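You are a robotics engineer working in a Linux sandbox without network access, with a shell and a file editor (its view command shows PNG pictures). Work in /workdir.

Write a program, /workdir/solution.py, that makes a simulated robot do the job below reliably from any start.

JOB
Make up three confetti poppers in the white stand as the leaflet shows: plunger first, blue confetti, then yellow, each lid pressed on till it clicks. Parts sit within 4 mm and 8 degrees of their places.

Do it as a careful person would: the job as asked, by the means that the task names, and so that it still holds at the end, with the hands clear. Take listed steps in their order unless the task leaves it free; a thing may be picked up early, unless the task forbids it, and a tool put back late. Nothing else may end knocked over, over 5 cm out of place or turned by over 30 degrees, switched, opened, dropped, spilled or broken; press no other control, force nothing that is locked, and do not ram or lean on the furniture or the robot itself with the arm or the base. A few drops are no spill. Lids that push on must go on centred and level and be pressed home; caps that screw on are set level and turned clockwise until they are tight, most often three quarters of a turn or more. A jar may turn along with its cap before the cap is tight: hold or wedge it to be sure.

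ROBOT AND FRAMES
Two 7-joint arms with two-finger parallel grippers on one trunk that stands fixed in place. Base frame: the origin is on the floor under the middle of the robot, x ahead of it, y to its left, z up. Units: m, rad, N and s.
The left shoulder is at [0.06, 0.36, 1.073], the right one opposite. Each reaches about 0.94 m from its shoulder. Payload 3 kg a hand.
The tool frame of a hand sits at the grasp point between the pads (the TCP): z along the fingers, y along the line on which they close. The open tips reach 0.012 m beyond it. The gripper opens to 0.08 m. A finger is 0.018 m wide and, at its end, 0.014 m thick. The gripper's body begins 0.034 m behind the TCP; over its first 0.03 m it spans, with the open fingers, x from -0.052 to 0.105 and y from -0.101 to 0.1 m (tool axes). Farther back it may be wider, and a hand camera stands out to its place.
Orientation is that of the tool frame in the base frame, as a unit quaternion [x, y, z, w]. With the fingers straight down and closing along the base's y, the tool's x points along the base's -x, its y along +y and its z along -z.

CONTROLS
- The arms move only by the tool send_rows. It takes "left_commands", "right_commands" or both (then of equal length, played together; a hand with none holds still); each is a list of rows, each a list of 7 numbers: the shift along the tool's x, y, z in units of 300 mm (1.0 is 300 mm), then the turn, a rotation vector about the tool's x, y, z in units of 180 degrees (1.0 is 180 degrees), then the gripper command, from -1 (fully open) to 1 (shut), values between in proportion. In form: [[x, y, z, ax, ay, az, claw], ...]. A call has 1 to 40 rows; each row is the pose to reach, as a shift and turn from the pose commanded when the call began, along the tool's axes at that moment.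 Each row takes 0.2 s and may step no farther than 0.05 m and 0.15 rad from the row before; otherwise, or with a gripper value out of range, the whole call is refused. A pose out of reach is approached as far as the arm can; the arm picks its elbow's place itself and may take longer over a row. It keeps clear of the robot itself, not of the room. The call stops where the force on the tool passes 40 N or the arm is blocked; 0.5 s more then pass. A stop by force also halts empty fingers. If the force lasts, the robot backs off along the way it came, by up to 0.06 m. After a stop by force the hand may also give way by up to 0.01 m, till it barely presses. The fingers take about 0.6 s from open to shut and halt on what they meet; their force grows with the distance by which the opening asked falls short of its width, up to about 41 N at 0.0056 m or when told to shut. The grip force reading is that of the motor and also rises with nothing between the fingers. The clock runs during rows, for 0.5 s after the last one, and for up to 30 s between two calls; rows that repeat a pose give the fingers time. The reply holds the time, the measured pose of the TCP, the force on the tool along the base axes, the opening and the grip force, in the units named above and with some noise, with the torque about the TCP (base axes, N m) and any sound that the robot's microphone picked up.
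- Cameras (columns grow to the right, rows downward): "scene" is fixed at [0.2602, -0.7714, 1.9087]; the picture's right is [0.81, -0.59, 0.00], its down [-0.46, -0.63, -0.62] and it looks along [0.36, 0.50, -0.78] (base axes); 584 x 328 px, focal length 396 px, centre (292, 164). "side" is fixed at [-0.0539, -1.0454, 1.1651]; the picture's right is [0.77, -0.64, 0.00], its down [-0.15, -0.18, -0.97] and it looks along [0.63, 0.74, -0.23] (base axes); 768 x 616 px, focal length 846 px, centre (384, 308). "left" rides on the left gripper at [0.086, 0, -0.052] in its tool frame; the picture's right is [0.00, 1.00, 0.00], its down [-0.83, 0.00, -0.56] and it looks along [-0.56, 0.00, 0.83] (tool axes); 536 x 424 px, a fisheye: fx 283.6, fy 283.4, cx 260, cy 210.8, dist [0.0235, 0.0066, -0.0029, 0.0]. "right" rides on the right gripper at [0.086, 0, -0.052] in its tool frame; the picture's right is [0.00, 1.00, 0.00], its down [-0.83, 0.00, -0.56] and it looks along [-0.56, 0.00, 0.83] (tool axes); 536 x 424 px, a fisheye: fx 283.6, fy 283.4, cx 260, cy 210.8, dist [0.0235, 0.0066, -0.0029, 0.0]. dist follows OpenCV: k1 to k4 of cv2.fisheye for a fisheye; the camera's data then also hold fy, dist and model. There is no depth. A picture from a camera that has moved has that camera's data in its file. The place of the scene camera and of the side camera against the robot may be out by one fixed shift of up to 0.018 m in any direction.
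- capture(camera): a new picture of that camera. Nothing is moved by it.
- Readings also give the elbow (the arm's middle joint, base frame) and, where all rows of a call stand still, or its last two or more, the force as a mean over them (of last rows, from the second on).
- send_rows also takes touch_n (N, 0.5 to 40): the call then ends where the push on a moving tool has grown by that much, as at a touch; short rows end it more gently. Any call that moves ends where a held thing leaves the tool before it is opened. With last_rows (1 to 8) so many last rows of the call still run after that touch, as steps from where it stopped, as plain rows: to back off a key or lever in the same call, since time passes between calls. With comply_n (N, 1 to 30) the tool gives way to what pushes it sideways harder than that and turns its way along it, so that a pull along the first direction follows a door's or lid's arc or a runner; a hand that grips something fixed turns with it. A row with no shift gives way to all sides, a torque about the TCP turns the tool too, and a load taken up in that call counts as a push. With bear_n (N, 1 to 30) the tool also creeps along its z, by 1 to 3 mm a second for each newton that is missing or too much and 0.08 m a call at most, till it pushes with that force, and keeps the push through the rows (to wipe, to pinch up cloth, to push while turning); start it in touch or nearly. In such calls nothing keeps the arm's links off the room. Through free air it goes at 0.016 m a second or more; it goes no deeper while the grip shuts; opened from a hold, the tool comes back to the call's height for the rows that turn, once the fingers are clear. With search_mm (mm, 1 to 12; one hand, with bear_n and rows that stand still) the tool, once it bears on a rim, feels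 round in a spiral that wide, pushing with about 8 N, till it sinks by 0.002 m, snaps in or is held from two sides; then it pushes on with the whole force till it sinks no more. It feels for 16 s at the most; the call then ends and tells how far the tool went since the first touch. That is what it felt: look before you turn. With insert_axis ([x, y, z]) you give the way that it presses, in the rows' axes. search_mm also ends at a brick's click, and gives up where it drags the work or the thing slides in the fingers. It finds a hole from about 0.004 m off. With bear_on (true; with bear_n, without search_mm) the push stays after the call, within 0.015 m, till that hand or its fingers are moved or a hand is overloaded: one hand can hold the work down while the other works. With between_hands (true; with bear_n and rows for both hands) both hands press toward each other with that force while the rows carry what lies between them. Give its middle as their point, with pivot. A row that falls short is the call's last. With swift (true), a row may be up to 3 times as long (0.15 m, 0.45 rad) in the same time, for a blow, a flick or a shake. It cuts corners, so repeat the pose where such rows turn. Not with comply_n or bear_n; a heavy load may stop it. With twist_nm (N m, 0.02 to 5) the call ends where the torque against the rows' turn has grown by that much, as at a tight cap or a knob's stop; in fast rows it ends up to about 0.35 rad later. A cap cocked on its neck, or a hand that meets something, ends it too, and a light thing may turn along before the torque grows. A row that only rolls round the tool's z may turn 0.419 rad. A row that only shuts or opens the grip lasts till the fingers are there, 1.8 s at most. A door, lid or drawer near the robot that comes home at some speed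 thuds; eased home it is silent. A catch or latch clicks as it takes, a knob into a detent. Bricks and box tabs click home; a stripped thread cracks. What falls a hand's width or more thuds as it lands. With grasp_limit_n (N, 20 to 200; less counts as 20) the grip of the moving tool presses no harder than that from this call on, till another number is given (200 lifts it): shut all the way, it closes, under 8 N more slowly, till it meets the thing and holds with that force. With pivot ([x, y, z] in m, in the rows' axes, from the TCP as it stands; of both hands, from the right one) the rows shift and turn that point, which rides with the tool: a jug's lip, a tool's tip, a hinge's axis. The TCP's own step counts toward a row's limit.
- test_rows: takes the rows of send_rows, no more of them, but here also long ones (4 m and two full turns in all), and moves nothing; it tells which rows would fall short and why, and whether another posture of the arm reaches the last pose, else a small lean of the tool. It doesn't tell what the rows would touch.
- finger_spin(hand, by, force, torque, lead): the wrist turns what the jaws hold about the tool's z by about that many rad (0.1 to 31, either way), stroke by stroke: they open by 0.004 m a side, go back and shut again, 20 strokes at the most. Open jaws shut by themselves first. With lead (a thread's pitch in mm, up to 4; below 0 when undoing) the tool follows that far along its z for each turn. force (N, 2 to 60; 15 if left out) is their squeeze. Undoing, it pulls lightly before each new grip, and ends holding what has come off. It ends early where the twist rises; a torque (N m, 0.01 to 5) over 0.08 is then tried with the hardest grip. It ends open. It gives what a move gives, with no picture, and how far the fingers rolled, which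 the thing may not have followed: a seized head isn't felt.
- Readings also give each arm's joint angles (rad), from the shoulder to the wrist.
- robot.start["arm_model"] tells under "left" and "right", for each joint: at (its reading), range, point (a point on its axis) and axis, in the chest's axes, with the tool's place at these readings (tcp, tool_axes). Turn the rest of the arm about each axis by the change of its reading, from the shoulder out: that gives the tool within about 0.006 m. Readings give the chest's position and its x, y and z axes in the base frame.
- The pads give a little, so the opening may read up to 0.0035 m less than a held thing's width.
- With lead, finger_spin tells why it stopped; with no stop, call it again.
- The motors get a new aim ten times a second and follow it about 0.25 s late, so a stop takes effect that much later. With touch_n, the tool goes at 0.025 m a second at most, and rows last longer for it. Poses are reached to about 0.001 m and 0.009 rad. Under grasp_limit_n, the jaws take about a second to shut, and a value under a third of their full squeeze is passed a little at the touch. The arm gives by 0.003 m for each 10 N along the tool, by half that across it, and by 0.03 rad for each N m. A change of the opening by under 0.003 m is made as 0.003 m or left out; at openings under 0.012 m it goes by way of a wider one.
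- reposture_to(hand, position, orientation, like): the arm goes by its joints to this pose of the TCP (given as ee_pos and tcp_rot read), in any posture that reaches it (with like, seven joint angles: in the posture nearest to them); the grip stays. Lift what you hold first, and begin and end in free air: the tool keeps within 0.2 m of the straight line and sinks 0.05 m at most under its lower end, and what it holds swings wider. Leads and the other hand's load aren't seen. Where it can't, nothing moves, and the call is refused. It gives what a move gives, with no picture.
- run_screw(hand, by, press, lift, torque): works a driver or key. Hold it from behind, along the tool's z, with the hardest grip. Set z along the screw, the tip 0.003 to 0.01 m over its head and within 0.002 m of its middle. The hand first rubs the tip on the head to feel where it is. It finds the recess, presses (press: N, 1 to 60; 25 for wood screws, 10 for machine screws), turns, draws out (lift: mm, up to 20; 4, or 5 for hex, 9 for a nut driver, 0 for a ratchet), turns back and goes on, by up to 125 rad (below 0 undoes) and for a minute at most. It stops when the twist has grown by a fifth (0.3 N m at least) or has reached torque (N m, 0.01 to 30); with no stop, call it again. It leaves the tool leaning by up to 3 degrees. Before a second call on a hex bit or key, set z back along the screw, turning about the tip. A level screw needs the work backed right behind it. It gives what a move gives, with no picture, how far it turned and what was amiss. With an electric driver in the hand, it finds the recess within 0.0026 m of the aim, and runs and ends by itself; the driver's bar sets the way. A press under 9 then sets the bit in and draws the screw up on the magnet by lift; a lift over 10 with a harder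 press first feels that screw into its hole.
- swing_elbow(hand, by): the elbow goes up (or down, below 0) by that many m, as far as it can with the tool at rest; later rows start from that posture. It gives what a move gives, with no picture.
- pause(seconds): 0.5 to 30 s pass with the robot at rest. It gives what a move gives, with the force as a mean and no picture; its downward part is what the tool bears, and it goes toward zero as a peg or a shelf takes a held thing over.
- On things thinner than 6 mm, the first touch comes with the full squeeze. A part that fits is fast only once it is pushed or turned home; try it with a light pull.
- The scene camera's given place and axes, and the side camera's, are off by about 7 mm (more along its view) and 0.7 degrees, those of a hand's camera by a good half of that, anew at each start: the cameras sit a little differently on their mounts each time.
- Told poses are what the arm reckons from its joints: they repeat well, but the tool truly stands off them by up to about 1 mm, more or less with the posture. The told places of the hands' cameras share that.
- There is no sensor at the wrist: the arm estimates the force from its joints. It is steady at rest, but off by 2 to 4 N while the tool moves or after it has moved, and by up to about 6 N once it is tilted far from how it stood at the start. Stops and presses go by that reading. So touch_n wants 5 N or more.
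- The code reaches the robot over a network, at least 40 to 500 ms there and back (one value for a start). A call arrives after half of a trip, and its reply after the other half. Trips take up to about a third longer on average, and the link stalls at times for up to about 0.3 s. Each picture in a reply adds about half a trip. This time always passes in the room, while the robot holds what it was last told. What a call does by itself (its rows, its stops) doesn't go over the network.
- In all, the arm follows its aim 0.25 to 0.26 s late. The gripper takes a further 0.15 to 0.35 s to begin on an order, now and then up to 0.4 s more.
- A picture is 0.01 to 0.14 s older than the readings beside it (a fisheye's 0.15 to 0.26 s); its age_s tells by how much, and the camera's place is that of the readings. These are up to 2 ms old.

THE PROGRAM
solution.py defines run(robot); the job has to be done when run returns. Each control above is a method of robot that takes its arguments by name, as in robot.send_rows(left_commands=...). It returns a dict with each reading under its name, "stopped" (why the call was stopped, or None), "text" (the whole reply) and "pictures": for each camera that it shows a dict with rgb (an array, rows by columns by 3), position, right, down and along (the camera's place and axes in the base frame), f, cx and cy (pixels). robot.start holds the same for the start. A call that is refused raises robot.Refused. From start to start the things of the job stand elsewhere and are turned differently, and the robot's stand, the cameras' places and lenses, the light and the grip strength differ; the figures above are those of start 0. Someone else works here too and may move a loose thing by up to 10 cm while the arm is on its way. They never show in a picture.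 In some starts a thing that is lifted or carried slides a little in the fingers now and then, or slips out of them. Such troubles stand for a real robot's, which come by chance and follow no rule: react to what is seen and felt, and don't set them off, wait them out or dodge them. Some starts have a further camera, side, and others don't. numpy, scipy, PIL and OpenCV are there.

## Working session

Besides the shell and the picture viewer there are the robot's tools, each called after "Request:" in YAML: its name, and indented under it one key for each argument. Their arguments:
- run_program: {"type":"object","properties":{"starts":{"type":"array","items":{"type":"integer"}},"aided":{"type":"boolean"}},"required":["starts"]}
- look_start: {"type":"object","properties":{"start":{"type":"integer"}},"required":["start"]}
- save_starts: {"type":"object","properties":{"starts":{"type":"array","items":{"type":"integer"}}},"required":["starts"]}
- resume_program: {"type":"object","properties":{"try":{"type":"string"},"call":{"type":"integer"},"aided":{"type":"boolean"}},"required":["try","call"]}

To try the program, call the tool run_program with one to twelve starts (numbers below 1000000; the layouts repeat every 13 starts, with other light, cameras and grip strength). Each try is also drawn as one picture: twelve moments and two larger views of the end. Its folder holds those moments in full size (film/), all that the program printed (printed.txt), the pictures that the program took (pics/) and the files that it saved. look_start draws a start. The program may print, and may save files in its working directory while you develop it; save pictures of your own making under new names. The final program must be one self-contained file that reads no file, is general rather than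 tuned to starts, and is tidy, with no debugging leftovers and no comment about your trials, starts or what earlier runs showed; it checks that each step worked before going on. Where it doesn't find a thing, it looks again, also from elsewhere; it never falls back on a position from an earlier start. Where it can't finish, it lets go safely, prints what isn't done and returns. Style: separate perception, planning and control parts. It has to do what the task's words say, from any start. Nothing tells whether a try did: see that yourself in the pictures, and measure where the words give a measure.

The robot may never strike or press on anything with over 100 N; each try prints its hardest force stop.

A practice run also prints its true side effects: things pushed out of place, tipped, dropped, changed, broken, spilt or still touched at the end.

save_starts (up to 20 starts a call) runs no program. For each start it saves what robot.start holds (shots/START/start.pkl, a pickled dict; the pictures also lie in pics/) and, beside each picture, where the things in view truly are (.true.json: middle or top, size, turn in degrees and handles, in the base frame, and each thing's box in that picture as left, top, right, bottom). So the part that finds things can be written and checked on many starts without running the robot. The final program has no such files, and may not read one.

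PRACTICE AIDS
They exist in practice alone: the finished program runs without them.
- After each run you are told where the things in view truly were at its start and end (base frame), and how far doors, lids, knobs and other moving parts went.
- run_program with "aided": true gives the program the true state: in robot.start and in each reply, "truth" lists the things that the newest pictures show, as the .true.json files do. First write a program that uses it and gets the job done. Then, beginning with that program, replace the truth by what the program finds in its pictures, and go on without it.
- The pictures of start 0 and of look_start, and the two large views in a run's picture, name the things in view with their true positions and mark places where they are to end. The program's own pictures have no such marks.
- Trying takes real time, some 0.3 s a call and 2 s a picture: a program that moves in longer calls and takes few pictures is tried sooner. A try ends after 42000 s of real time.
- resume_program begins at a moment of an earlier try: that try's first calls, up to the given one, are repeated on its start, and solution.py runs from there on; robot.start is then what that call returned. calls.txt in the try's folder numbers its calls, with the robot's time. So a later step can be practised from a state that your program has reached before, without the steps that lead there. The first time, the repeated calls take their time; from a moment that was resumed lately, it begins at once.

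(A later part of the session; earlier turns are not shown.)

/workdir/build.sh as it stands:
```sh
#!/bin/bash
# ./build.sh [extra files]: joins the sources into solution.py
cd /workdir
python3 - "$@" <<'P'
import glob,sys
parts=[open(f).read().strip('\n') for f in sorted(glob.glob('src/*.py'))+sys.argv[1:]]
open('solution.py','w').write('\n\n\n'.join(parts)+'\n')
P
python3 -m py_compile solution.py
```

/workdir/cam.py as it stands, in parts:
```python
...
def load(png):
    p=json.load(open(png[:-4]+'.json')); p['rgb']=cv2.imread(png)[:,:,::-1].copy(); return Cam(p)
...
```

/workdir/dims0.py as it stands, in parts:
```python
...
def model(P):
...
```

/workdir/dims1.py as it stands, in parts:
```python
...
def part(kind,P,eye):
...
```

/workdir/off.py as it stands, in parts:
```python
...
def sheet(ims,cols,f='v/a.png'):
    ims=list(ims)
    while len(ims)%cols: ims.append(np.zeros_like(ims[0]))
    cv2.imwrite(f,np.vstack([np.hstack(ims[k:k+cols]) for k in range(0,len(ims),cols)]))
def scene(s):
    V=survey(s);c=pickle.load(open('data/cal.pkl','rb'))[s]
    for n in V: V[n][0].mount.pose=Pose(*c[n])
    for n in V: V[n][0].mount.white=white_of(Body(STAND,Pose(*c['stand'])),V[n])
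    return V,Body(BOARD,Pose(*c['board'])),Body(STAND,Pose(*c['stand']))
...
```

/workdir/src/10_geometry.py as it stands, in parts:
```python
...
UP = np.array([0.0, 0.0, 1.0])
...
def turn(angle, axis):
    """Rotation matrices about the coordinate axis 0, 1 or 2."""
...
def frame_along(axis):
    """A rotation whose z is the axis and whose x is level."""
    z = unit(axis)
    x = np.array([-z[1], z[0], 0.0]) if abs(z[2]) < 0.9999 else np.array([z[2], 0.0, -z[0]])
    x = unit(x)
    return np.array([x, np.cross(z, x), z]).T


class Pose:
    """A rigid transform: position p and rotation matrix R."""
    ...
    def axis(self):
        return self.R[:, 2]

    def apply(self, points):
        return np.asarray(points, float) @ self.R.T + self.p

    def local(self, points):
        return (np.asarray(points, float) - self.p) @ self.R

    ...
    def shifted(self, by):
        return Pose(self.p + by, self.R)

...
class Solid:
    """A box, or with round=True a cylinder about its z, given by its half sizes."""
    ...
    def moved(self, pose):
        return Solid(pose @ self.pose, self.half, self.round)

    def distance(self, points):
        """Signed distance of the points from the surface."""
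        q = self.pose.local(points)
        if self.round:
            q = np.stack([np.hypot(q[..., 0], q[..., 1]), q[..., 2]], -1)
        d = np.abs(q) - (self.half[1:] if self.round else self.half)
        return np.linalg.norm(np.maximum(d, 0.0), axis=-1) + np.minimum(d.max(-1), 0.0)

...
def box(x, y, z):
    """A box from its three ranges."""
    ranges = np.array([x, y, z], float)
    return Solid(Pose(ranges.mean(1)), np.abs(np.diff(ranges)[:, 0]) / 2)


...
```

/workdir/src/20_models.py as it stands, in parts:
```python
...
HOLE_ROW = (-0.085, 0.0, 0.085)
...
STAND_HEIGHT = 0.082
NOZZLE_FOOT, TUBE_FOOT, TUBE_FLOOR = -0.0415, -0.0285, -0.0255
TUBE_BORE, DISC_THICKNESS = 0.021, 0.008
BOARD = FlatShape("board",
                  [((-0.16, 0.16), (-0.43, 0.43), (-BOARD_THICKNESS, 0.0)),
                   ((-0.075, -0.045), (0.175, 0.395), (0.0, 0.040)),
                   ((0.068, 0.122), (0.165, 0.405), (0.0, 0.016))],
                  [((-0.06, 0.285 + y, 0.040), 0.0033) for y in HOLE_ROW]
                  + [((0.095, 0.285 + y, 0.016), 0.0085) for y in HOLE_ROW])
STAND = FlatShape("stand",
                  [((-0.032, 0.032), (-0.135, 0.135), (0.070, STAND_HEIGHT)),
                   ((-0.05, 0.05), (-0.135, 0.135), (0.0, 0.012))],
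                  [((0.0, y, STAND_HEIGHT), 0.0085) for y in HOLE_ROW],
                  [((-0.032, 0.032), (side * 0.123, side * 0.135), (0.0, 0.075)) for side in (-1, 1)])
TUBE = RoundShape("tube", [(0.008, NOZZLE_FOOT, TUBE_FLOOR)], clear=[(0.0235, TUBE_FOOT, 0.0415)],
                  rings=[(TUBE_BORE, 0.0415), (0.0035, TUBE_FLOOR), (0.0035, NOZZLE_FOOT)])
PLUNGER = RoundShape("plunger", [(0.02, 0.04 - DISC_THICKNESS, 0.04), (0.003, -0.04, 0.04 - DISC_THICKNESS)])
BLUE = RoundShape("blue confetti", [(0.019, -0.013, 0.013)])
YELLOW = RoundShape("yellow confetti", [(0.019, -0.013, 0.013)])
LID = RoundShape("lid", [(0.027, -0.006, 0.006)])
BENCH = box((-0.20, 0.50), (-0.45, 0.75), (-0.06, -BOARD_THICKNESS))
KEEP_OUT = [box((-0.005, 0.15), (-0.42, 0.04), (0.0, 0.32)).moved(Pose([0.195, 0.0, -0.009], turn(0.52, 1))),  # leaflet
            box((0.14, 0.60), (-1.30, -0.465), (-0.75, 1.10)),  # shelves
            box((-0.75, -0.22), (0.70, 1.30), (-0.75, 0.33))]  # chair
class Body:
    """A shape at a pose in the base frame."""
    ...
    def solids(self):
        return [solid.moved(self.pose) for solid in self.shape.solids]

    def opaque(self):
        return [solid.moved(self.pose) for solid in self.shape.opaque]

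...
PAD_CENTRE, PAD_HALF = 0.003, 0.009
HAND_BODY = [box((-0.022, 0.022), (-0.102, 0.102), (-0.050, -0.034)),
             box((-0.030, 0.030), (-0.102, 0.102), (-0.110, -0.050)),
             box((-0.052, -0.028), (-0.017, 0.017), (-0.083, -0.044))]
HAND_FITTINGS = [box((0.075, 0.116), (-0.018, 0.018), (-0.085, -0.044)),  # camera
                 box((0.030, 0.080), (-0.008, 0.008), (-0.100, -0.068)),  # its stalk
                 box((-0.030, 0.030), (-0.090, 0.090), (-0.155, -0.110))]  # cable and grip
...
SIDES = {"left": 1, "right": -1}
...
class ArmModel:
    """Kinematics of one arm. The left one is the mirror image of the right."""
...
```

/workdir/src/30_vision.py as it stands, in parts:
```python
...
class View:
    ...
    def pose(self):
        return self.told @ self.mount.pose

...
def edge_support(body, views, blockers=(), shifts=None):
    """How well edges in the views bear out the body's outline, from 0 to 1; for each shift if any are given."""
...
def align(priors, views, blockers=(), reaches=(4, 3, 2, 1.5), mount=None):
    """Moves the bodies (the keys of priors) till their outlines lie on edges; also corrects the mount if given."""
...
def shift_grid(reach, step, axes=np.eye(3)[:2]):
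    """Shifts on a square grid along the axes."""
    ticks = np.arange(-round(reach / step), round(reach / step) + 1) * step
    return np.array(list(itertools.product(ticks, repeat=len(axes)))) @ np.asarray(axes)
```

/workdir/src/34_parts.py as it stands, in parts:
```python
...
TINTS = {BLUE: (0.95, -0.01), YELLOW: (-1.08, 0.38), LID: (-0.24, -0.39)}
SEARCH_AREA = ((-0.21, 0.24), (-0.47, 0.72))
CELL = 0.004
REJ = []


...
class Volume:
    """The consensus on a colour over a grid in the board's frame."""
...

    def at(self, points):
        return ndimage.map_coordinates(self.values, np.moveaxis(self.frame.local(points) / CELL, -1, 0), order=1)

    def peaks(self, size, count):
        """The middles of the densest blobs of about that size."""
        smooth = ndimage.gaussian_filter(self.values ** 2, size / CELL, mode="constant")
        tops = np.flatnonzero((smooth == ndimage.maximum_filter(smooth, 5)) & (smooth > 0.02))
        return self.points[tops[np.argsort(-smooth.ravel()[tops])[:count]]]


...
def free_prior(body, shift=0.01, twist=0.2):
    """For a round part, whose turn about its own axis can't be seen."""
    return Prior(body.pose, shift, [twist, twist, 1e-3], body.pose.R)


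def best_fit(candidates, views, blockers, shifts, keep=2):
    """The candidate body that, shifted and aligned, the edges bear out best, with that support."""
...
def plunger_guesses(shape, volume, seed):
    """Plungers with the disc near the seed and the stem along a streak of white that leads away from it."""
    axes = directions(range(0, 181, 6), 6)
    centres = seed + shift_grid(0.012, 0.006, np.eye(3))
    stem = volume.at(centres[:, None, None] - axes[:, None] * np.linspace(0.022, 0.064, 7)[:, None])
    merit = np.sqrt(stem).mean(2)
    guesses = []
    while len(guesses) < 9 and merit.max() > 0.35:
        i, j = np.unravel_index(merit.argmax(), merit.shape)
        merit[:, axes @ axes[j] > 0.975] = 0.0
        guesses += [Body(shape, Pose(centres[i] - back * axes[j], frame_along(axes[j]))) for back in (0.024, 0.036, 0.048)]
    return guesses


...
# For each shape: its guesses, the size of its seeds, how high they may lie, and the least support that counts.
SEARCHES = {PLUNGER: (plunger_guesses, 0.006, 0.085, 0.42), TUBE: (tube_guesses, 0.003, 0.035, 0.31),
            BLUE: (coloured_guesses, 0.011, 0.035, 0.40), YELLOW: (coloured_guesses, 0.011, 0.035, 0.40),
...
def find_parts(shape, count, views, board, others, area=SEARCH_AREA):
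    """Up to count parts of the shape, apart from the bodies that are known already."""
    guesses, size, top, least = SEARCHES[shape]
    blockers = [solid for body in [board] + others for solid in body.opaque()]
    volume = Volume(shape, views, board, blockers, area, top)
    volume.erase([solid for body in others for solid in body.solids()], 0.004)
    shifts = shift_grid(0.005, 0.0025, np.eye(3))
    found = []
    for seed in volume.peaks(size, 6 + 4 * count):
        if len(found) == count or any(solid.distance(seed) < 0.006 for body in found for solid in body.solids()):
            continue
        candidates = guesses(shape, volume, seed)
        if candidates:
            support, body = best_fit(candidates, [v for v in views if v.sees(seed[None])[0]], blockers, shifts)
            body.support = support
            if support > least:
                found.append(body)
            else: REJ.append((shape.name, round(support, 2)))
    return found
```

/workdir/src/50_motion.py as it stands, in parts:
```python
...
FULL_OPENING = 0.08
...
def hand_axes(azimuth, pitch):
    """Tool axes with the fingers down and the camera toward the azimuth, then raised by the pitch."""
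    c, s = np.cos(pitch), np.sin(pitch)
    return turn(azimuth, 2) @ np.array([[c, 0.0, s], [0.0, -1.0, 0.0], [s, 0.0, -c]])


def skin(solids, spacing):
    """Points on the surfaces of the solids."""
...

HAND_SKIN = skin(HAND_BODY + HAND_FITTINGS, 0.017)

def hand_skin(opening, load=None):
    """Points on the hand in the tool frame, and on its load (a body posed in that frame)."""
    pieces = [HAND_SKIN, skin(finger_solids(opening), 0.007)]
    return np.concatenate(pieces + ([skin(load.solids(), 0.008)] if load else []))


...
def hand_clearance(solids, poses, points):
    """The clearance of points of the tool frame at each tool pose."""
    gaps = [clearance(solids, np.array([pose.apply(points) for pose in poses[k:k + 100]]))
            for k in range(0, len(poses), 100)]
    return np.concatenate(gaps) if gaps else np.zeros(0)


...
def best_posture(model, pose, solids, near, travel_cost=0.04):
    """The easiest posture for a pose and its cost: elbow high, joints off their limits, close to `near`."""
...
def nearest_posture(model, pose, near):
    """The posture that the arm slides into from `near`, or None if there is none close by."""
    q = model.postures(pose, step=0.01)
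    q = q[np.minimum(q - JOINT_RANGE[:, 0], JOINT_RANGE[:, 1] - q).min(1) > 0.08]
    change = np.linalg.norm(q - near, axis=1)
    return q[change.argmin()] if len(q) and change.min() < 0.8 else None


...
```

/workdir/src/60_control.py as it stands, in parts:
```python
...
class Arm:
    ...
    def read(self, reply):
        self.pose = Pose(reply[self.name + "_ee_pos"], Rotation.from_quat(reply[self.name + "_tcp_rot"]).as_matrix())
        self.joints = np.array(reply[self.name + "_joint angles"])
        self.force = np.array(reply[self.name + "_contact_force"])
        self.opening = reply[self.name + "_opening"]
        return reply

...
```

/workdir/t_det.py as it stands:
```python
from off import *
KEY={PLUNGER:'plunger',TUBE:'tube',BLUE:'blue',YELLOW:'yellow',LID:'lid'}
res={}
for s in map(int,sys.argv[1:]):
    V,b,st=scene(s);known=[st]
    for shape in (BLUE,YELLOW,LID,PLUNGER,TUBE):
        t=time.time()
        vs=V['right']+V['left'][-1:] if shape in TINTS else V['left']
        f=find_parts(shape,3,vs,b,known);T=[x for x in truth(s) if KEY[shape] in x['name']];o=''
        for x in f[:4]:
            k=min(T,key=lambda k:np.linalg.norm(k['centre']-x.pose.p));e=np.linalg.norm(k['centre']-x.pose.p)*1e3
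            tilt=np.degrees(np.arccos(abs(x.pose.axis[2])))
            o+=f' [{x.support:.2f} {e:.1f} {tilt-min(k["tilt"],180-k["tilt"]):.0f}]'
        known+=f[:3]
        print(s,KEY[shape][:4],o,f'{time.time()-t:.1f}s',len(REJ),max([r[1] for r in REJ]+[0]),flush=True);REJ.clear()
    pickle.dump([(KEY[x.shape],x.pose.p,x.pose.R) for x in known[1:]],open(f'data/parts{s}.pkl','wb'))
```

```bash
cd /workdir && export OMP_NUM_THREADS=1; python3 - <<'E'
from off import *
s=6
V,b,st=scene(s);vs=V['left'];bl=b.opaque()+st.opaque()
vol=Volume(PLUNGER,vs,b,bl,SEARCH_AREA,0.085)
c=np.array([0.72, 0.335, 0.761])
pk=vol.peaks(0.006,30)
for k,p in enumerate(pk):
    if np.linalg.norm(p-c)<0.06:
        print(k,p-c)
        g=plunger_guesses(PLUNGER,vol,p)
        for x in g: print('  ',x.pose.p-c,x.pose.axis)
        if g:
            sup,x=best_fit(g,vs,bl,shift_grid(0.005, 0.0025, np.eye(3)));print(sup,x.pose.p-c,x.pose.axis)
x=Body(PLUNGER,Pose(c,frame_along([np.sin(np.radians(16))*.974,-np.cos(np.radians(16))*.974,.225])))
print(x.pose.axis,edge_support(x,vs,bl));align({x:free_prior(x)},vs,bl);print(x.pose.axis,edge_support(x,vs,bl),vol.at(np.array([x.at(h) for h in np.linspace(-.04,.04,11)])))
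E
```

```text
0 [ 0.0157 -0.0314  0.0175]
   [ 0.0147 -0.0289  0.0233] [ 0.5413  0.3933 -0.7431]
   [ 0.0082 -0.0336  0.0322] [ 0.5413  0.3933 -0.7431]
   [ 0.0017 -0.0383  0.0412] [ 0.5413  0.3933 -0.7431]
   [ 0.0107 -0.029   0.0196] [ 0.7049  0.397  -0.5878]
   [ 0.0023 -0.0337  0.0267] [ 0.7049  0.397  -0.5878]
   [-0.0062 -0.0385  0.0337] [ 0.7049  0.397  -0.5878]
   [ 0.01   -0.0339  0.0216] [ 0.7359  0.1034 -0.6691]
   [ 0.0012 -0.0352  0.0296] [ 0.7359  0.1034 -0.6691]
   [-0.0077 -0.0364  0.0376] [ 0.7359  0.1034 -0.6691]
0.12616462197099212 [-0.0034 -0.0396  0.0219] [ 0.6907  0.0768 -0.719 ]
[ 0.2686 -0.9366  0.2251] 0.615197602132661
[ 0.3025 -0.9266  0.2234] 0.6401462669000172 [0.0014 0.1755 0.3684 0.4538 0.3306 0.3416 0.4902 0.4117 0.7845 0.6959 0.7607]
```

```bash
cd /workdir && python3 - <<'E'
s=open('src/34_parts.py').read()
s=s.replace('''    def at(self, points):
        return ndimage.map_coordinates(self.values, np.moveaxis(self.frame.local(points) / CELL, -1, 0), order=1)
''','''    def streaks(self, points):
        """How much the consensus at each point stands out from that around it."""
        ridges = np.maximum(self.values - ndimage.uniform_filter(self.values, 5), 0.0)
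        return ndimage.map_coordinates(ridges, np.moveaxis(self.frame.local(points) / CELL, -1, 0), order=1)
''').replace("stem = volume.at(","stem = volume.streaks(").replace("while len(guesses) < 9 and merit.max() > 0.35","while len(guesses) < 12 and merit.max() > 0.3").replace("0.085, 0.42)","0.085, 0.47)")
open('src/34_parts.py','w').write(s)
E
./build.sh; export OMP_NUM_THREADS=1 OPENBLAS_NUM_THREADS=1; python3 t_det.py 0 1 2 3 4 5 6 > /tmp/a & python3 t_det.py 7 8 9 10 11 12 > /tmp/b; wait; cat /tmp/a /tmp/b | grep -E "plun"; cat /tmp/a /tmp/b |  awk '{n=gsub(/\[/,"["); if(n!=3) print}'
python3 - <<'E'
from off import *
S={'plunger':PLUNGER,'tube':TUBE,'blue':BLUE,'yellow':YELLOW,'lid':LID}
ims=[]
for s in range(13):
    c=pickle.load(open('data/cal.pkl','rb'))[s];b=Body(BOARD,Pose(*c['board']));st=Body(STAND,Pose(*c['stand']))
    im=np.full((330,760,3),255,np.uint8)
    def px(p):
        l=b.pose.local(p);return np.stack([(0.68-l[...,1])*640,(0.27-l[...,0])*640],-1)
    def draw(sol,col):
        for so in sol: cv2.polylines(im,[cv2.convexHull(px(skin([so],0.004)).astype(np.int32))],True,col,1,cv2.LINE_AA)
    draw(b.solids()+st.solids()+[BENCH.moved(b.pose)],(120,120,120))
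    for k,p,R in pickle.load(open(f'data/parts{s}.pkl','rb')):
        x=Body(S[k],Pose(p,R));draw(x.solids(),dict(plunger=(0,0,0),tube=(0,150,0),blue=(255,0,0),yellow=(0,180,220),lid=(200,0,255))[k])
        t=np.degrees(np.arccos(R[2,2]))
        if (k=='plunger' and abs(t-77)>2) or (k!='plunger' and t>9): cv2.putText(im,f'{t:.0f}',tuple((px(p)+[6,-6]).astype(int)),0,0.4,(0,0,255),1,cv2.LINE_AA)
    cv2.putText(im,f'{s} by={b.pose.p[1]:.2f}',(5,15),0,0.5,(0,0,0),1,cv2.LINE_AA)
    ims.append(im)
sheet(ims,2)
E
```

```text
0 plun  [0.67 1.2 0] [0.58 0.9 1] [0.64 1.2 0] 9.0s 5 0.33
1 plun  [0.64 1.7 0] [0.67 1.3 -0] [0.62 0.5 0] 7.6s 4 0.35
2 plun  [0.70 0.8 1] [0.66 0.9 -0] [0.62 0.9 -0] 7.3s 5 0.32
3 plun  [0.72 0.6 0] [0.71 0.8 -0] [0.66 1.0 -0] 7.4s 3 0.38
4 plun  [0.66 0.7 0] [0.67 0.7 -0] [0.65 0.7 1] 7.9s 5 0.38
5 plun  [0.71 1.3 0] [0.62 1.5 -0] [0.66 1.1 1] 8.2s 5 0.33
6 plun  [0.64 1.2 -0] [0.62 0.3 0] [0.67 0.5 1] 7.0s 3 0.3
7 plun  [0.74 1.7 0] [0.73 2.4 0] [0.70 2.5 1] 6.8s 1 0.27
8 plun  [0.66 1.2 -0] [0.62 1.3 1] [0.55 0.9 1] 7.8s 4 0.27
9 plun  [0.69 1.3 0] [0.63 1.3 -1] [0.70 0.9 1] 8.8s 8 0.43
10 plun  [0.73 0.7 0] [0.70 0.9 0] [0.66 0.1 1] 7.6s 6 0.35
11 plun  [0.74 1.1 -1] [0.71 0.5 -0] [0.66 0.5 -0] 7.7s 4 0.38
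12 plun  [0.71 1.0 0] [0.68 0.6 0] [0.68 0.3 1] 6.8s 2 0.25
```

View /workdir/v/a.png

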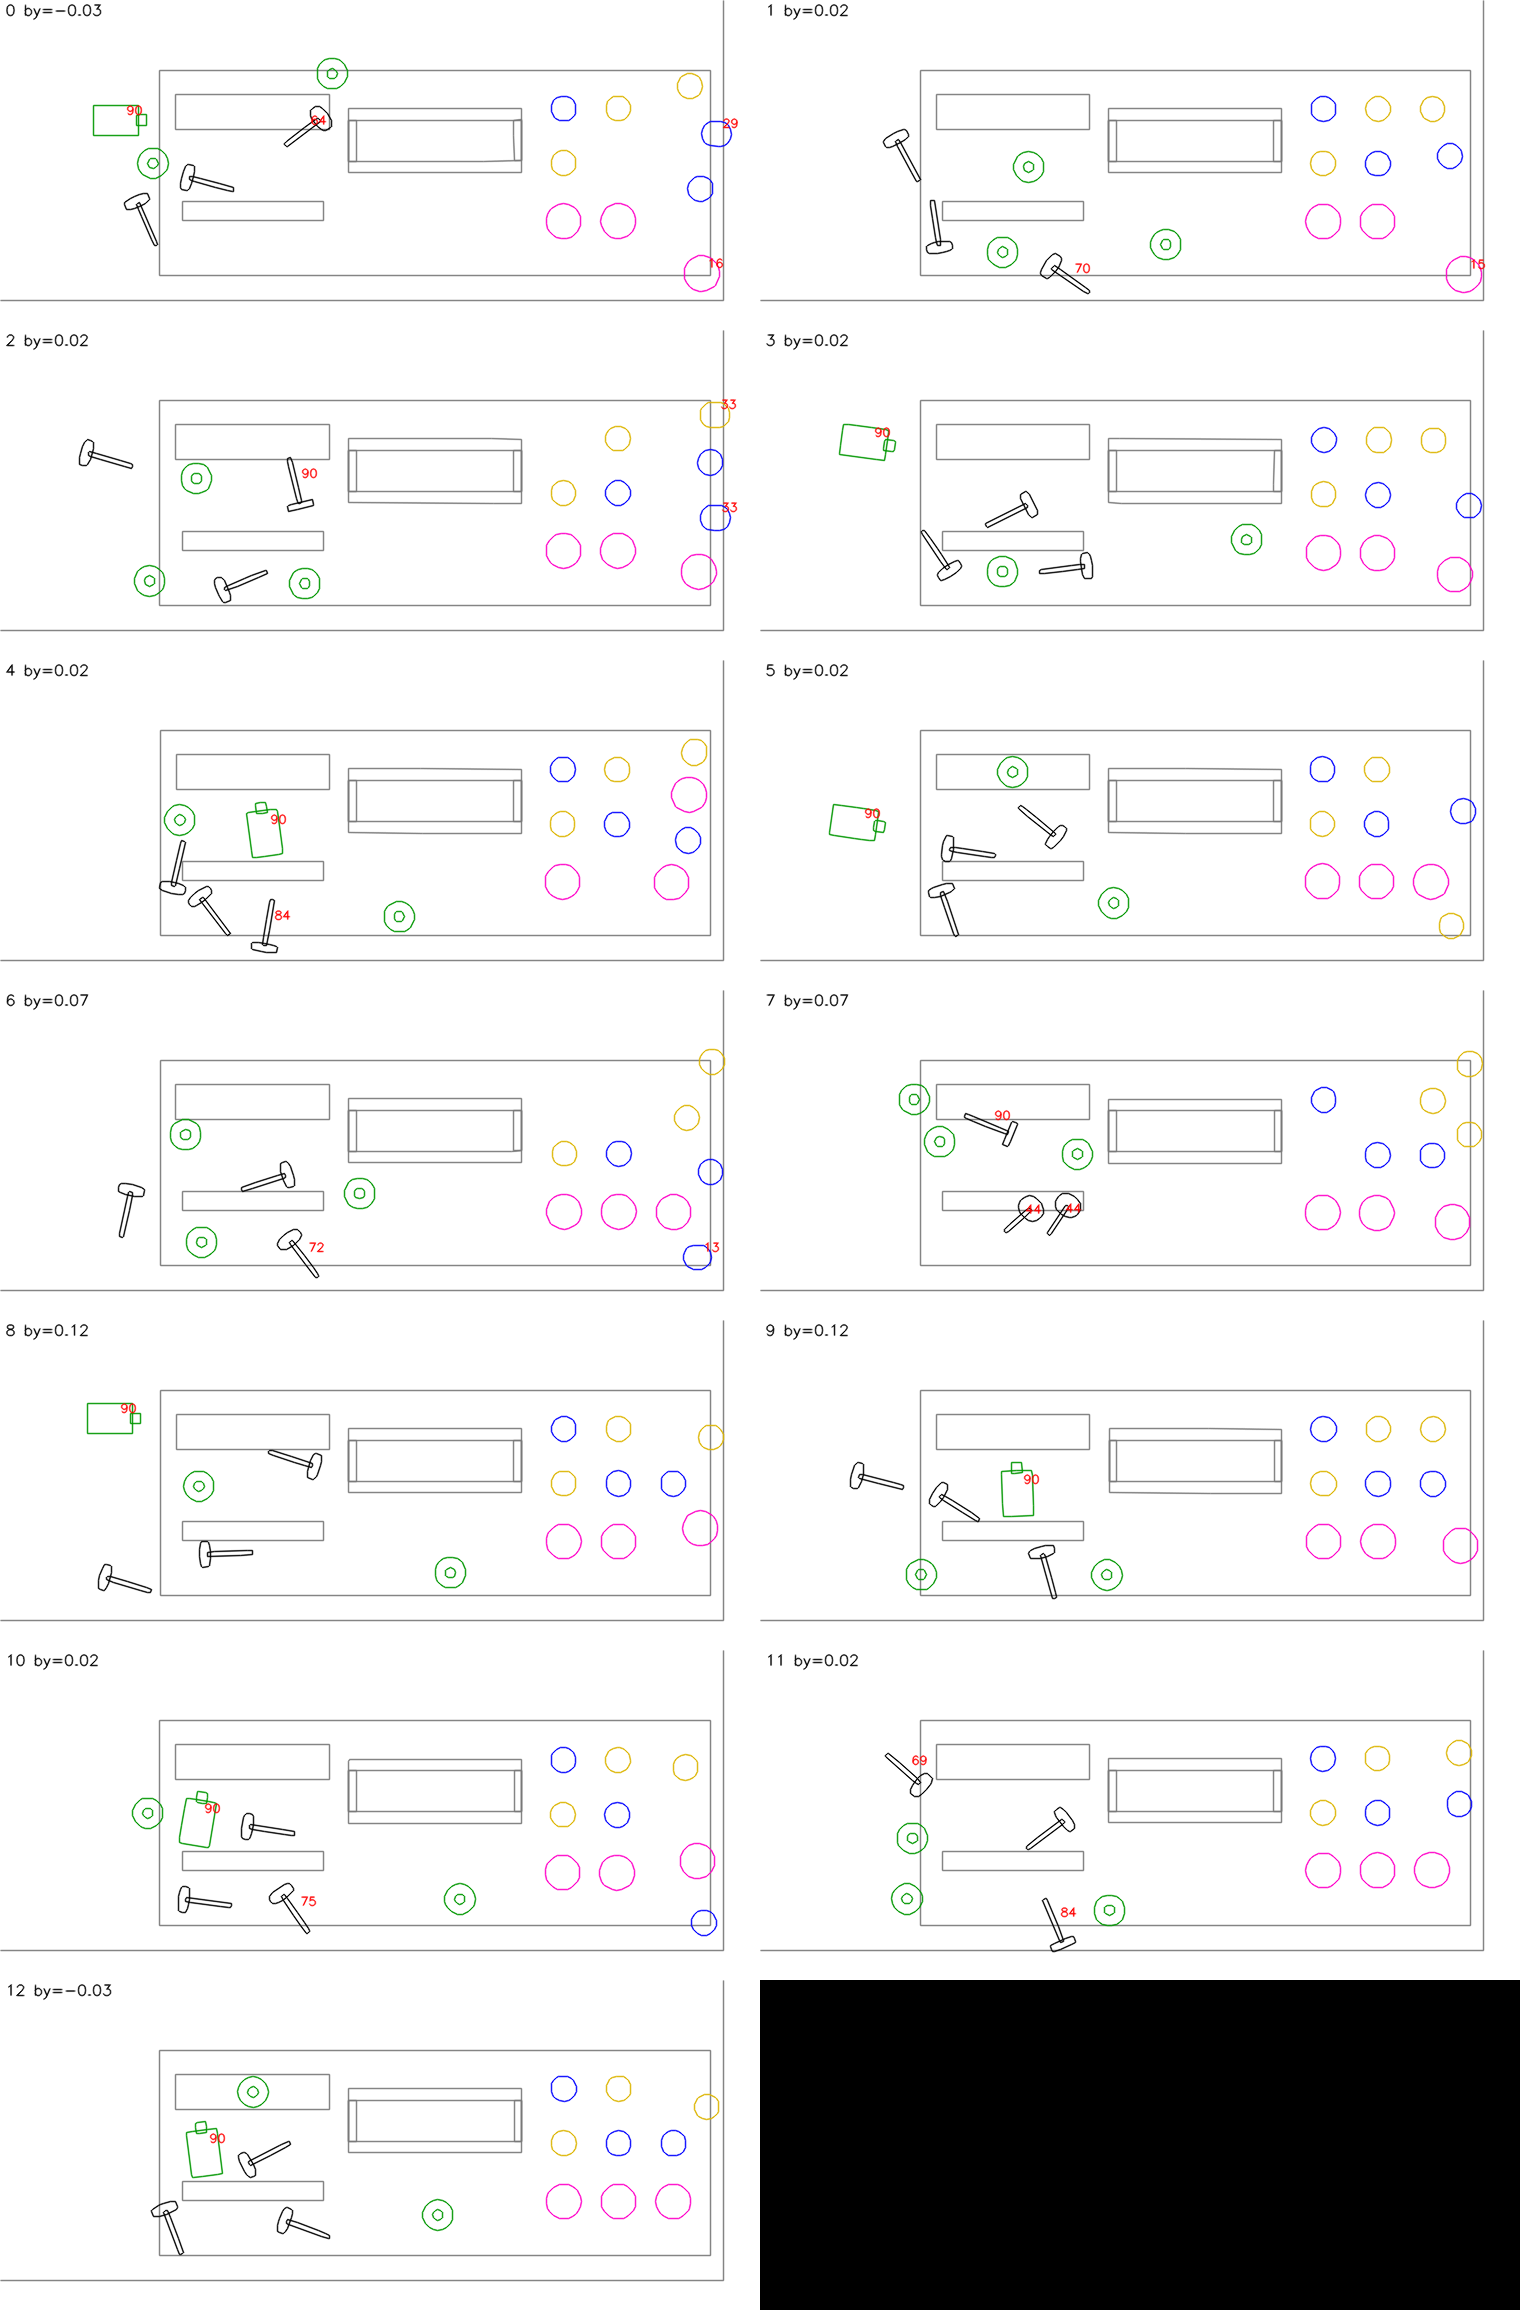

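```bash
cd /workdir && python3 - <<'E'
s=open('src/34_parts.py').read()
s=s.replace("            else: REJ.append((shape.name, round(support, 2)))\n","").replace("\nREJ = []","").replace("            body.support = support\n","")
open('src/34_parts.py','w').write(s)
s=open('t_det.py').read()
s=s.replace("len(REJ),max([r[1] for r in REJ]+[0]),flush=True);REJ.clear()","flush=True)").replace("{x.support:.2f}","{edge_support(x,vs,b.opaque()+st.opaque()):.2f}")
open('t_det.py','w').write(s)
s=open('src/50_motion.py').read()
s=s.replace("HAND_SKIN = skin(HAND_BODY + HAND_FITTINGS, 0.017)","HAND_SKIN = skin([Solid(solid.pose, solid.half + 0.002) for solid in HAND_BODY + HAND_FITTINGS], 0.017)")
open('src/50_motion.py','w').write(s)
E
cat > src/40_scene.py <<'E'
# ---------------------------------------------------------------- what is known of the bench

ASSEMBLY = (TUBE, PLUNGER, BLUE, YELLOW, LID)
CEILING = 0.095
TUBE_RIM = TUBE.top
PLUNGER_NECK = PLUNGER.top - DISC_THICKNESS

# Heights of a part's middle over that of its tube: where it ends, and where the hand lets go of it.
SEATS = {TUBE: 0.0, PLUNGER: TUBE_FLOOR - PLUNGER_NECK, BLUE: TUBE_FLOOR + DISC_THICKNESS + BLUE.top,
         YELLOW: TUBE_FLOOR + DISC_THICKNESS + 3 * BLUE.top, LID: TUBE_RIM - 0.003}
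RELEASES = {TUBE: 0.0, PLUNGER: TUBE_RIM - PLUNGER_NECK + 0.001, BLUE: TUBE_RIM + 0.005, YELLOW: TUBE_RIM + 0.005,
            LID: SEATS[LID]}


class Scene:
    """The board, the stand, the loose parts, and the parts fitted so far at each of the stand's holes."""

    def __init__(self, board, stand):
        self.board, self.stand = board, stand
        self.loose = []
        self.poppers = [[] for _ in HOLE_ROW]

    def seat(self, hole, height=0.0):
        """The pose at that height over the middle of a tube that sits in the hole."""
        return self.stand.pose @ Pose([0.0, HOLE_ROW[hole], STAND_HEIGHT - TUBE_FOOT + height])

    def fitted(self):
        return [Body(shape, self.seat(hole, SEATS[shape])) for hole, shapes in enumerate(self.poppers) for shape in shapes]

    def bodies(self, without=None):
        return [body for body in [self.board, self.stand] + self.fitted() + self.loose if body is not without]

    def blockers(self, without=None):
        return [solid for body in self.bodies(without) for solid in body.opaque()]

    def ground(self):
        return [BENCH.moved(self.board.pose), self.board.solids()[0]]

    def furniture(self):
        return [solid.moved(self.board.pose) for solid in KEEP_OUT]

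    def obstacles(self, without=None):
        """All that stands on the ground."""
        return [solid for body in self.bodies(without) for solid in body.solids()][1:] + self.furniture()

    def traffic(self):
        """What a travelling hand keeps clear of: also the whole layer in which loose parts may stand."""
        layer = box((-0.22, 0.22), (-0.47, 0.72), (-0.07, CEILING)).moved(self.board.pose)
        tubes = [solid for body in self.fitted() if body.shape in (TUBE, LID) for solid in body.solids()]
        return [layer] + tubes + self.ground()[:1] + self.furniture()
E
cat > src/52_grasp.py <<'E'
# ---------------------------------------------------------------- planning: grips and transfers

SPINS = np.radians(np.arange(0, 360, 10))
RELEASE_GAP = 0.005


class Grip:
    """A way to hold a round part: the tool's pose in the part's frame, up to a spin about the part's axis."""

    def __init__(self, hold, width, cost):
        self.hold, self.width, self.cost = hold, width, cost

    def tools(self, pose):
        return [pose @ Pose(R=turn(spin, 2)) @ self.hold for spin in SPINS]


def side_grip(pitch, lowest, radius, cost):
    """Pads on opposite sides of a round wall, reaching down the part's axis to the height `lowest`."""
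    angle = np.radians(pitch)
    height = lowest + PAD_HALF * (abs(np.cos(angle)) + abs(np.sin(angle)))
    return Grip(Pose(height * UP, hand_axes(0.0, angle)) @ Pose(-PAD_CENTRE * UP), 2 * radius, cost)


def face_grip(side, cost):
    """Pads on the two faces of the plunger's disc, beside its stem."""
    axes = np.array([[0.0, 0.0, -1.0], [-side, 0.0, 0.0], [0.0, side, 0.0]])
    return Grip(Pose([0.015 + PAD_CENTRE, 0.0, PLUNGER.top - DISC_THICKNESS / 2], axes), DISC_THICKNESS, cost)


def fitting_grips(shape):
    """The grips by which a part can be put into its place, each with a cost for being awkward."""
    if shape is TUBE:
        return [side_grip(pitch, lowest, TUBE.radius, ((pitch + 20) / 70) ** 2 + extra)
                for pitch in range(-75, 91, 15) for lowest, extra in ((0.016, 0.0), (0.002, 0.3))
                if abs(pitch) >= 45 or not extra]
    if shape is PLUNGER:
        return [side_grip(pitch, PLUNGER_NECK, PLUNGER.radius, ((pitch + 40) / 30) ** 2) for pitch in range(-70, 1, 10)]
    lowest, spread = (-0.003, 40) if shape is not LID else (-0.0035, 30)
    return [side_grip(pitch, lowest, shape.radius, ((pitch - 20) / spread) ** 2) for pitch in range(-20, 61, 10)]


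def moving_grips(shape):
    """The grips by which a part can be moved to a better place on the board."""
    if shape is PLUNGER:
        pitches = [sign * pitch for sign in (-1, 1) for pitch in (45, 60, 77, 95)]
        return ([face_grip(side, 0.0) for side in (-1, 1)]
                + [side_grip(pitch, 0.024, PLUNGER.radius, 0.2) for pitch in pitches]
                + [side_grip(pitch, 0.003, 0.003, 0.5) for pitch in pitches])
    if shape is TUBE:
        return fitting_grips(shape)
    lowest = -0.008 if shape is not LID else -0.0035
    return [side_grip(pitch, lowest, shape.radius, ((pitch - 10) / 50) ** 2) for pitch in range(-20, 71, 10)]


class Stance:
    """Where the hand takes or leaves a part, and the posture from which it comes straight down to there."""

    def __init__(self, part, tool, opening, rise, posture, cost):
        self.part, self.tool, self.opening, self.rise, self.posture, self.cost = part, tool, opening, rise, posture, cost


def best_stance(arm, scene, grip, part, gap, ground, obstacles, least_rise, limit=np.inf):
    """The best spin of a grip round a part, with the fingers open by the gap; None if none costs less than limit."""
    opening = min(grip.width + 2 * gap, FULL_OPENING)
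    points = hand_skin(opening)
    tools = [tool for tool in grip.tools(part.pose)
             if tool.axis[2] < 0.05 and np.linalg.norm(tool.p - 0.207 * tool.axis - arm.model.shoulder) < 0.81]
    tools = list(itertools.compress(tools, hand_clearance(ground, tools, points) > 0.0005))
    gaps = hand_clearance(obstacles, tools, points)
    best = None
    for k in np.argsort(-gaps):
        tool, crowding = tools[k], (0.008 / max(gaps[k], 1e-4)) ** 2
        if gaps[k] < 0.0025 or crowding > limit:
            break
        posture, effort = best_posture(arm.model, tool, ground + obstacles, arm.joints, travel_cost=0.01)
        if crowding + effort >= limit:
            continue
        lowest = min(tool.apply(points)[:, 2].min(), skin(part.solids(), 0.01)[:, 2].min())
        rise = max(least_rise, scene.board.pose.p[2] + CEILING + 0.006 - lowest)
        above = nearest_posture(arm.model, tool.shifted(rise * UP), posture)
        way = [tool.shifted(height * UP) for height in np.arange(rise, 0.0, -0.015)]
        if above is not None and hand_clearance(obstacles, way, points).min() > min(gaps[k] - 0.001, 0.006):
            best = Stance(part, tool, opening, rise, above, crowding + effort)
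            limit = best.cost
    return best


class Transfer:
    """How one arm takes a part and where it leaves it."""

    def __init__(self, arm, grip, pick, place, cost):
        self.arm, self.grip, self.pick, self.place, self.cost = arm, grip, pick, place, cost


def plan_transfer(arms, scene, part, grips, goals, hole=None, limit=12.0):
    """The cheapest transfer of a part to one of the goals (pose, cost), or None. Goals in a hole name that hole."""
    ground, obstacles = scene.ground(), scene.obstacles(without=part)
    around = obstacles if hole is None else [s for s in obstacles if s.distance(scene.seat(hole, 0.038).p) > 0.0]
    least_rise = 0.03 if hole is None else 0.015 + 2 * part.shape.top if part.shape is PLUNGER else 0.03
    best = None
    for grip, arm in itertools.product(sorted(grips, key=lambda grip: grip.cost), arms):
        pick = None
        for gap, extra in ((0.008, 0.0), (0.004, 0.8)):
            spare = pick.cost if pick else limit - grip.cost
            stance = best_stance(arm, scene, grip, part, gap, ground, obstacles, 0.04, spare - extra)
            if stance:
                pick, stance.cost = stance, stance.cost + extra
        for pose, extra in goals if pick else ():
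            spent = grip.cost + pick.cost + extra
            place = best_stance(arm, scene, grip, Body(part.shape, pose), RELEASE_GAP, ground, around, least_rise,
                                limit - spent)
            if place:
                best = Transfer(arm, grip, pick, place, spent + place.cost)
                limit = best.cost
    return best


def plan_fitting(arms, scene, part, hole, limit=12.0):
    goal = scene.seat(hole, RELEASES[part.shape])
    return plan_transfer(arms, scene, part, fitting_grips(part.shape), [(goal, 0.0)], hole, limit)
E
./build.sh; cat >> off.py <<'E'
SH={'plunger':PLUNGER,'tube':TUBE,'blue':BLUE,'yellow':YELLOW,'lid':LID}
class FakeArm:
    def __init__(self,name,start):
        self.name=name;self.model=ArmModel(name,start);self.joints=np.array(start[name+'_joint angles'])
def world(s):
    c=pickle.load(open('data/cal.pkl','rb'))[s];sc=Scene(Body(BOARD,Pose(*c['board'])),Body(STAND,Pose(*c['stand'])))
    sc.loose=[Body(SH[k],Pose(p,R)) for k,p,R in pickle.load(open(f'data/parts{s}.pkl','rb'))]
    for b in sc.loose:
        if b.shape in TINTS: b.pose.p[2]+=0.0015
    st=pickle.load(open(f'shots/{s}/start.pkl','rb'))
    return sc,[FakeArm(n,st) for n in SIDES]
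def desc(t):
    if t is None: return 'None'
    def az(T): return f'{np.degrees(np.arctan2(T.R[1,0],T.R[0,0])):.0f}/{np.degrees(np.arccos(-T.axis[2])):.0f}'
    return f'{t.arm.name[0]} p{np.degrees(np.arctan2(t.grip.hold.R[2,0],-t.grip.hold.R[2,2])):.0f} {az(t.pick.tool)}>{az(t.place.tool)} c{t.pick.cost:.1f}+{t.place.cost:.1f}'
E
cat > t_plan.py <<'E'
from off import *
for s in map(int,sys.argv[1:]):
    sc,arms=world(s)
    for shape in ASSEMBLY:
        t0=time.time();o=''
        for hole in (0,1,2):
            parts=[p for p in sc.loose if p.shape is shape]
            pl=[(plan_fitting(arms,sc,p,hole),p) for p in parts]
            t,p=min(pl,key=lambda x:x[0].cost if x[0] else 99)
            o+=' | '+desc(t);sc.loose.remove(p);sc.poppers[hole].append(shape)
        print(s,shape.name[:4],o,f'{time.time()-t0:.0f}s',flush=True)
E
export OMP_NUM_THREADS=1 OPENBLAS_NUM_THREADS=1; timeout 500 python3 t_plan.py 0 4 > /tmp/a 2>&1 & timeout 500 python3 t_plan.py 8 2 > /tmp/b 2>&1; wait; cat /tmp/a /tmp/b
```

```text
0 tube  | l p-30 130/30>150/30 c0.6+1.0 | l p-30 170/29>120/30 c1.4+0.7 | l p-60 -95/32>130/60 c1.1+0.7 2s
0 plun  | l p-50 -164/29>180/50 c0.9+1.0 | None | None 0s
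0 blue  | r p20 -40/24>80/20 c0.5+0.6 | r p30 -65/17>30/30 c0.8+0.7 | r p20 70/22>40/20 c1.2+0.9 3s
0 yell  | r p30 41/30>70/30 c0.7+0.6 | r p20 0/21>30/20 c0.8+0.7 | r p30 -21/33>40/30 c1.0+0.8 2s
0 lid  | r p20 -131/8>20/20 c0.4+0.9 | r p20 80/20>40/20 c0.5+1.0 | r p20 80/20>40/20 c0.5+1.2 4s
4 tube  | r p-30 -130/31>-160/30 c0.5+0.6 | l p-30 140/30>120/30 c0.5+0.7 | l p-75 8/15>100/75 c1.1+1.7 3s
4 plun  | l p-50 -17/35>180/50 c0.5+0.8 | None | None 1s
4 blue  | r p20 -11/24>30/20 c0.6+0.7 | r p20 50/23>40/20 c0.7+0.8 | r p30 61/31>40/30 c1.6+0.9 2s
4 yell  | r p30 41/30>30/30 c0.7+0.6 | r p20 -31/19>40/20 c0.8+0.8 | r p30 -21/38>40/30 c1.3+0.9 2s
4 lid  | r p20 51/20>20/20 c0.5+0.9 | r p20 80/20>40/20 c0.5+1.1 | r p30 -0/31>40/30 c0.7+1.2 3s
8 tube  | l p-30 150/30>150/30 c0.4+0.6 | l p-15 -170/15>120/15 c0.5+0.6 | None 3s
8 plun  | l p-50 -114/30>-170/50 c0.6+0.7 | None | None 1s
8 blue  | r p20 51/22>40/20 c0.7+0.8 | r p30 51/32>40/30 c0.7+1.1 | None 3s
8 yell  | r p30 41/30>40/30 c0.9+0.8 | r p30 10/31>40/30 c0.9+1.1 | None 3s
8 lid  | r p20 50/21>30/20 c0.5+1.1 | l p20 -110/20>-30/20 c0.8+0.9 | l p20 -40/21>40/20 c0.9+0.9 4s
2 tube  | l p-30 140/30>150/30 c0.3+0.8 | l p-15 -180/15>120/15 c0.3+0.7 | l p-15 -180/15>120/15 c0.5+0.6 4s
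2 plun  | l p-40 -87/40>140/40 c0.5+0.8 | l p-70 -110/12>180/70 c1.2+1.3 | None 1s
2 blue  | r p20 -44/25>30/20 c0.6+0.7 | r p30 51/30>40/30 c0.7+0.7 | r p30 22/32>40/30 c0.7+0.9 3s
2 yell  | r p30 41/31>30/30 c0.7+0.6 | r p20 10/21>40/20 c0.8+0.8 | None 2s
2 lid  | r p20 50/21>20/20 c0.4+0.9 | r p20 80/20>40/20 c0.5+1.1 | r p30 71/30>40/30 c0.5+1.2 4s
```

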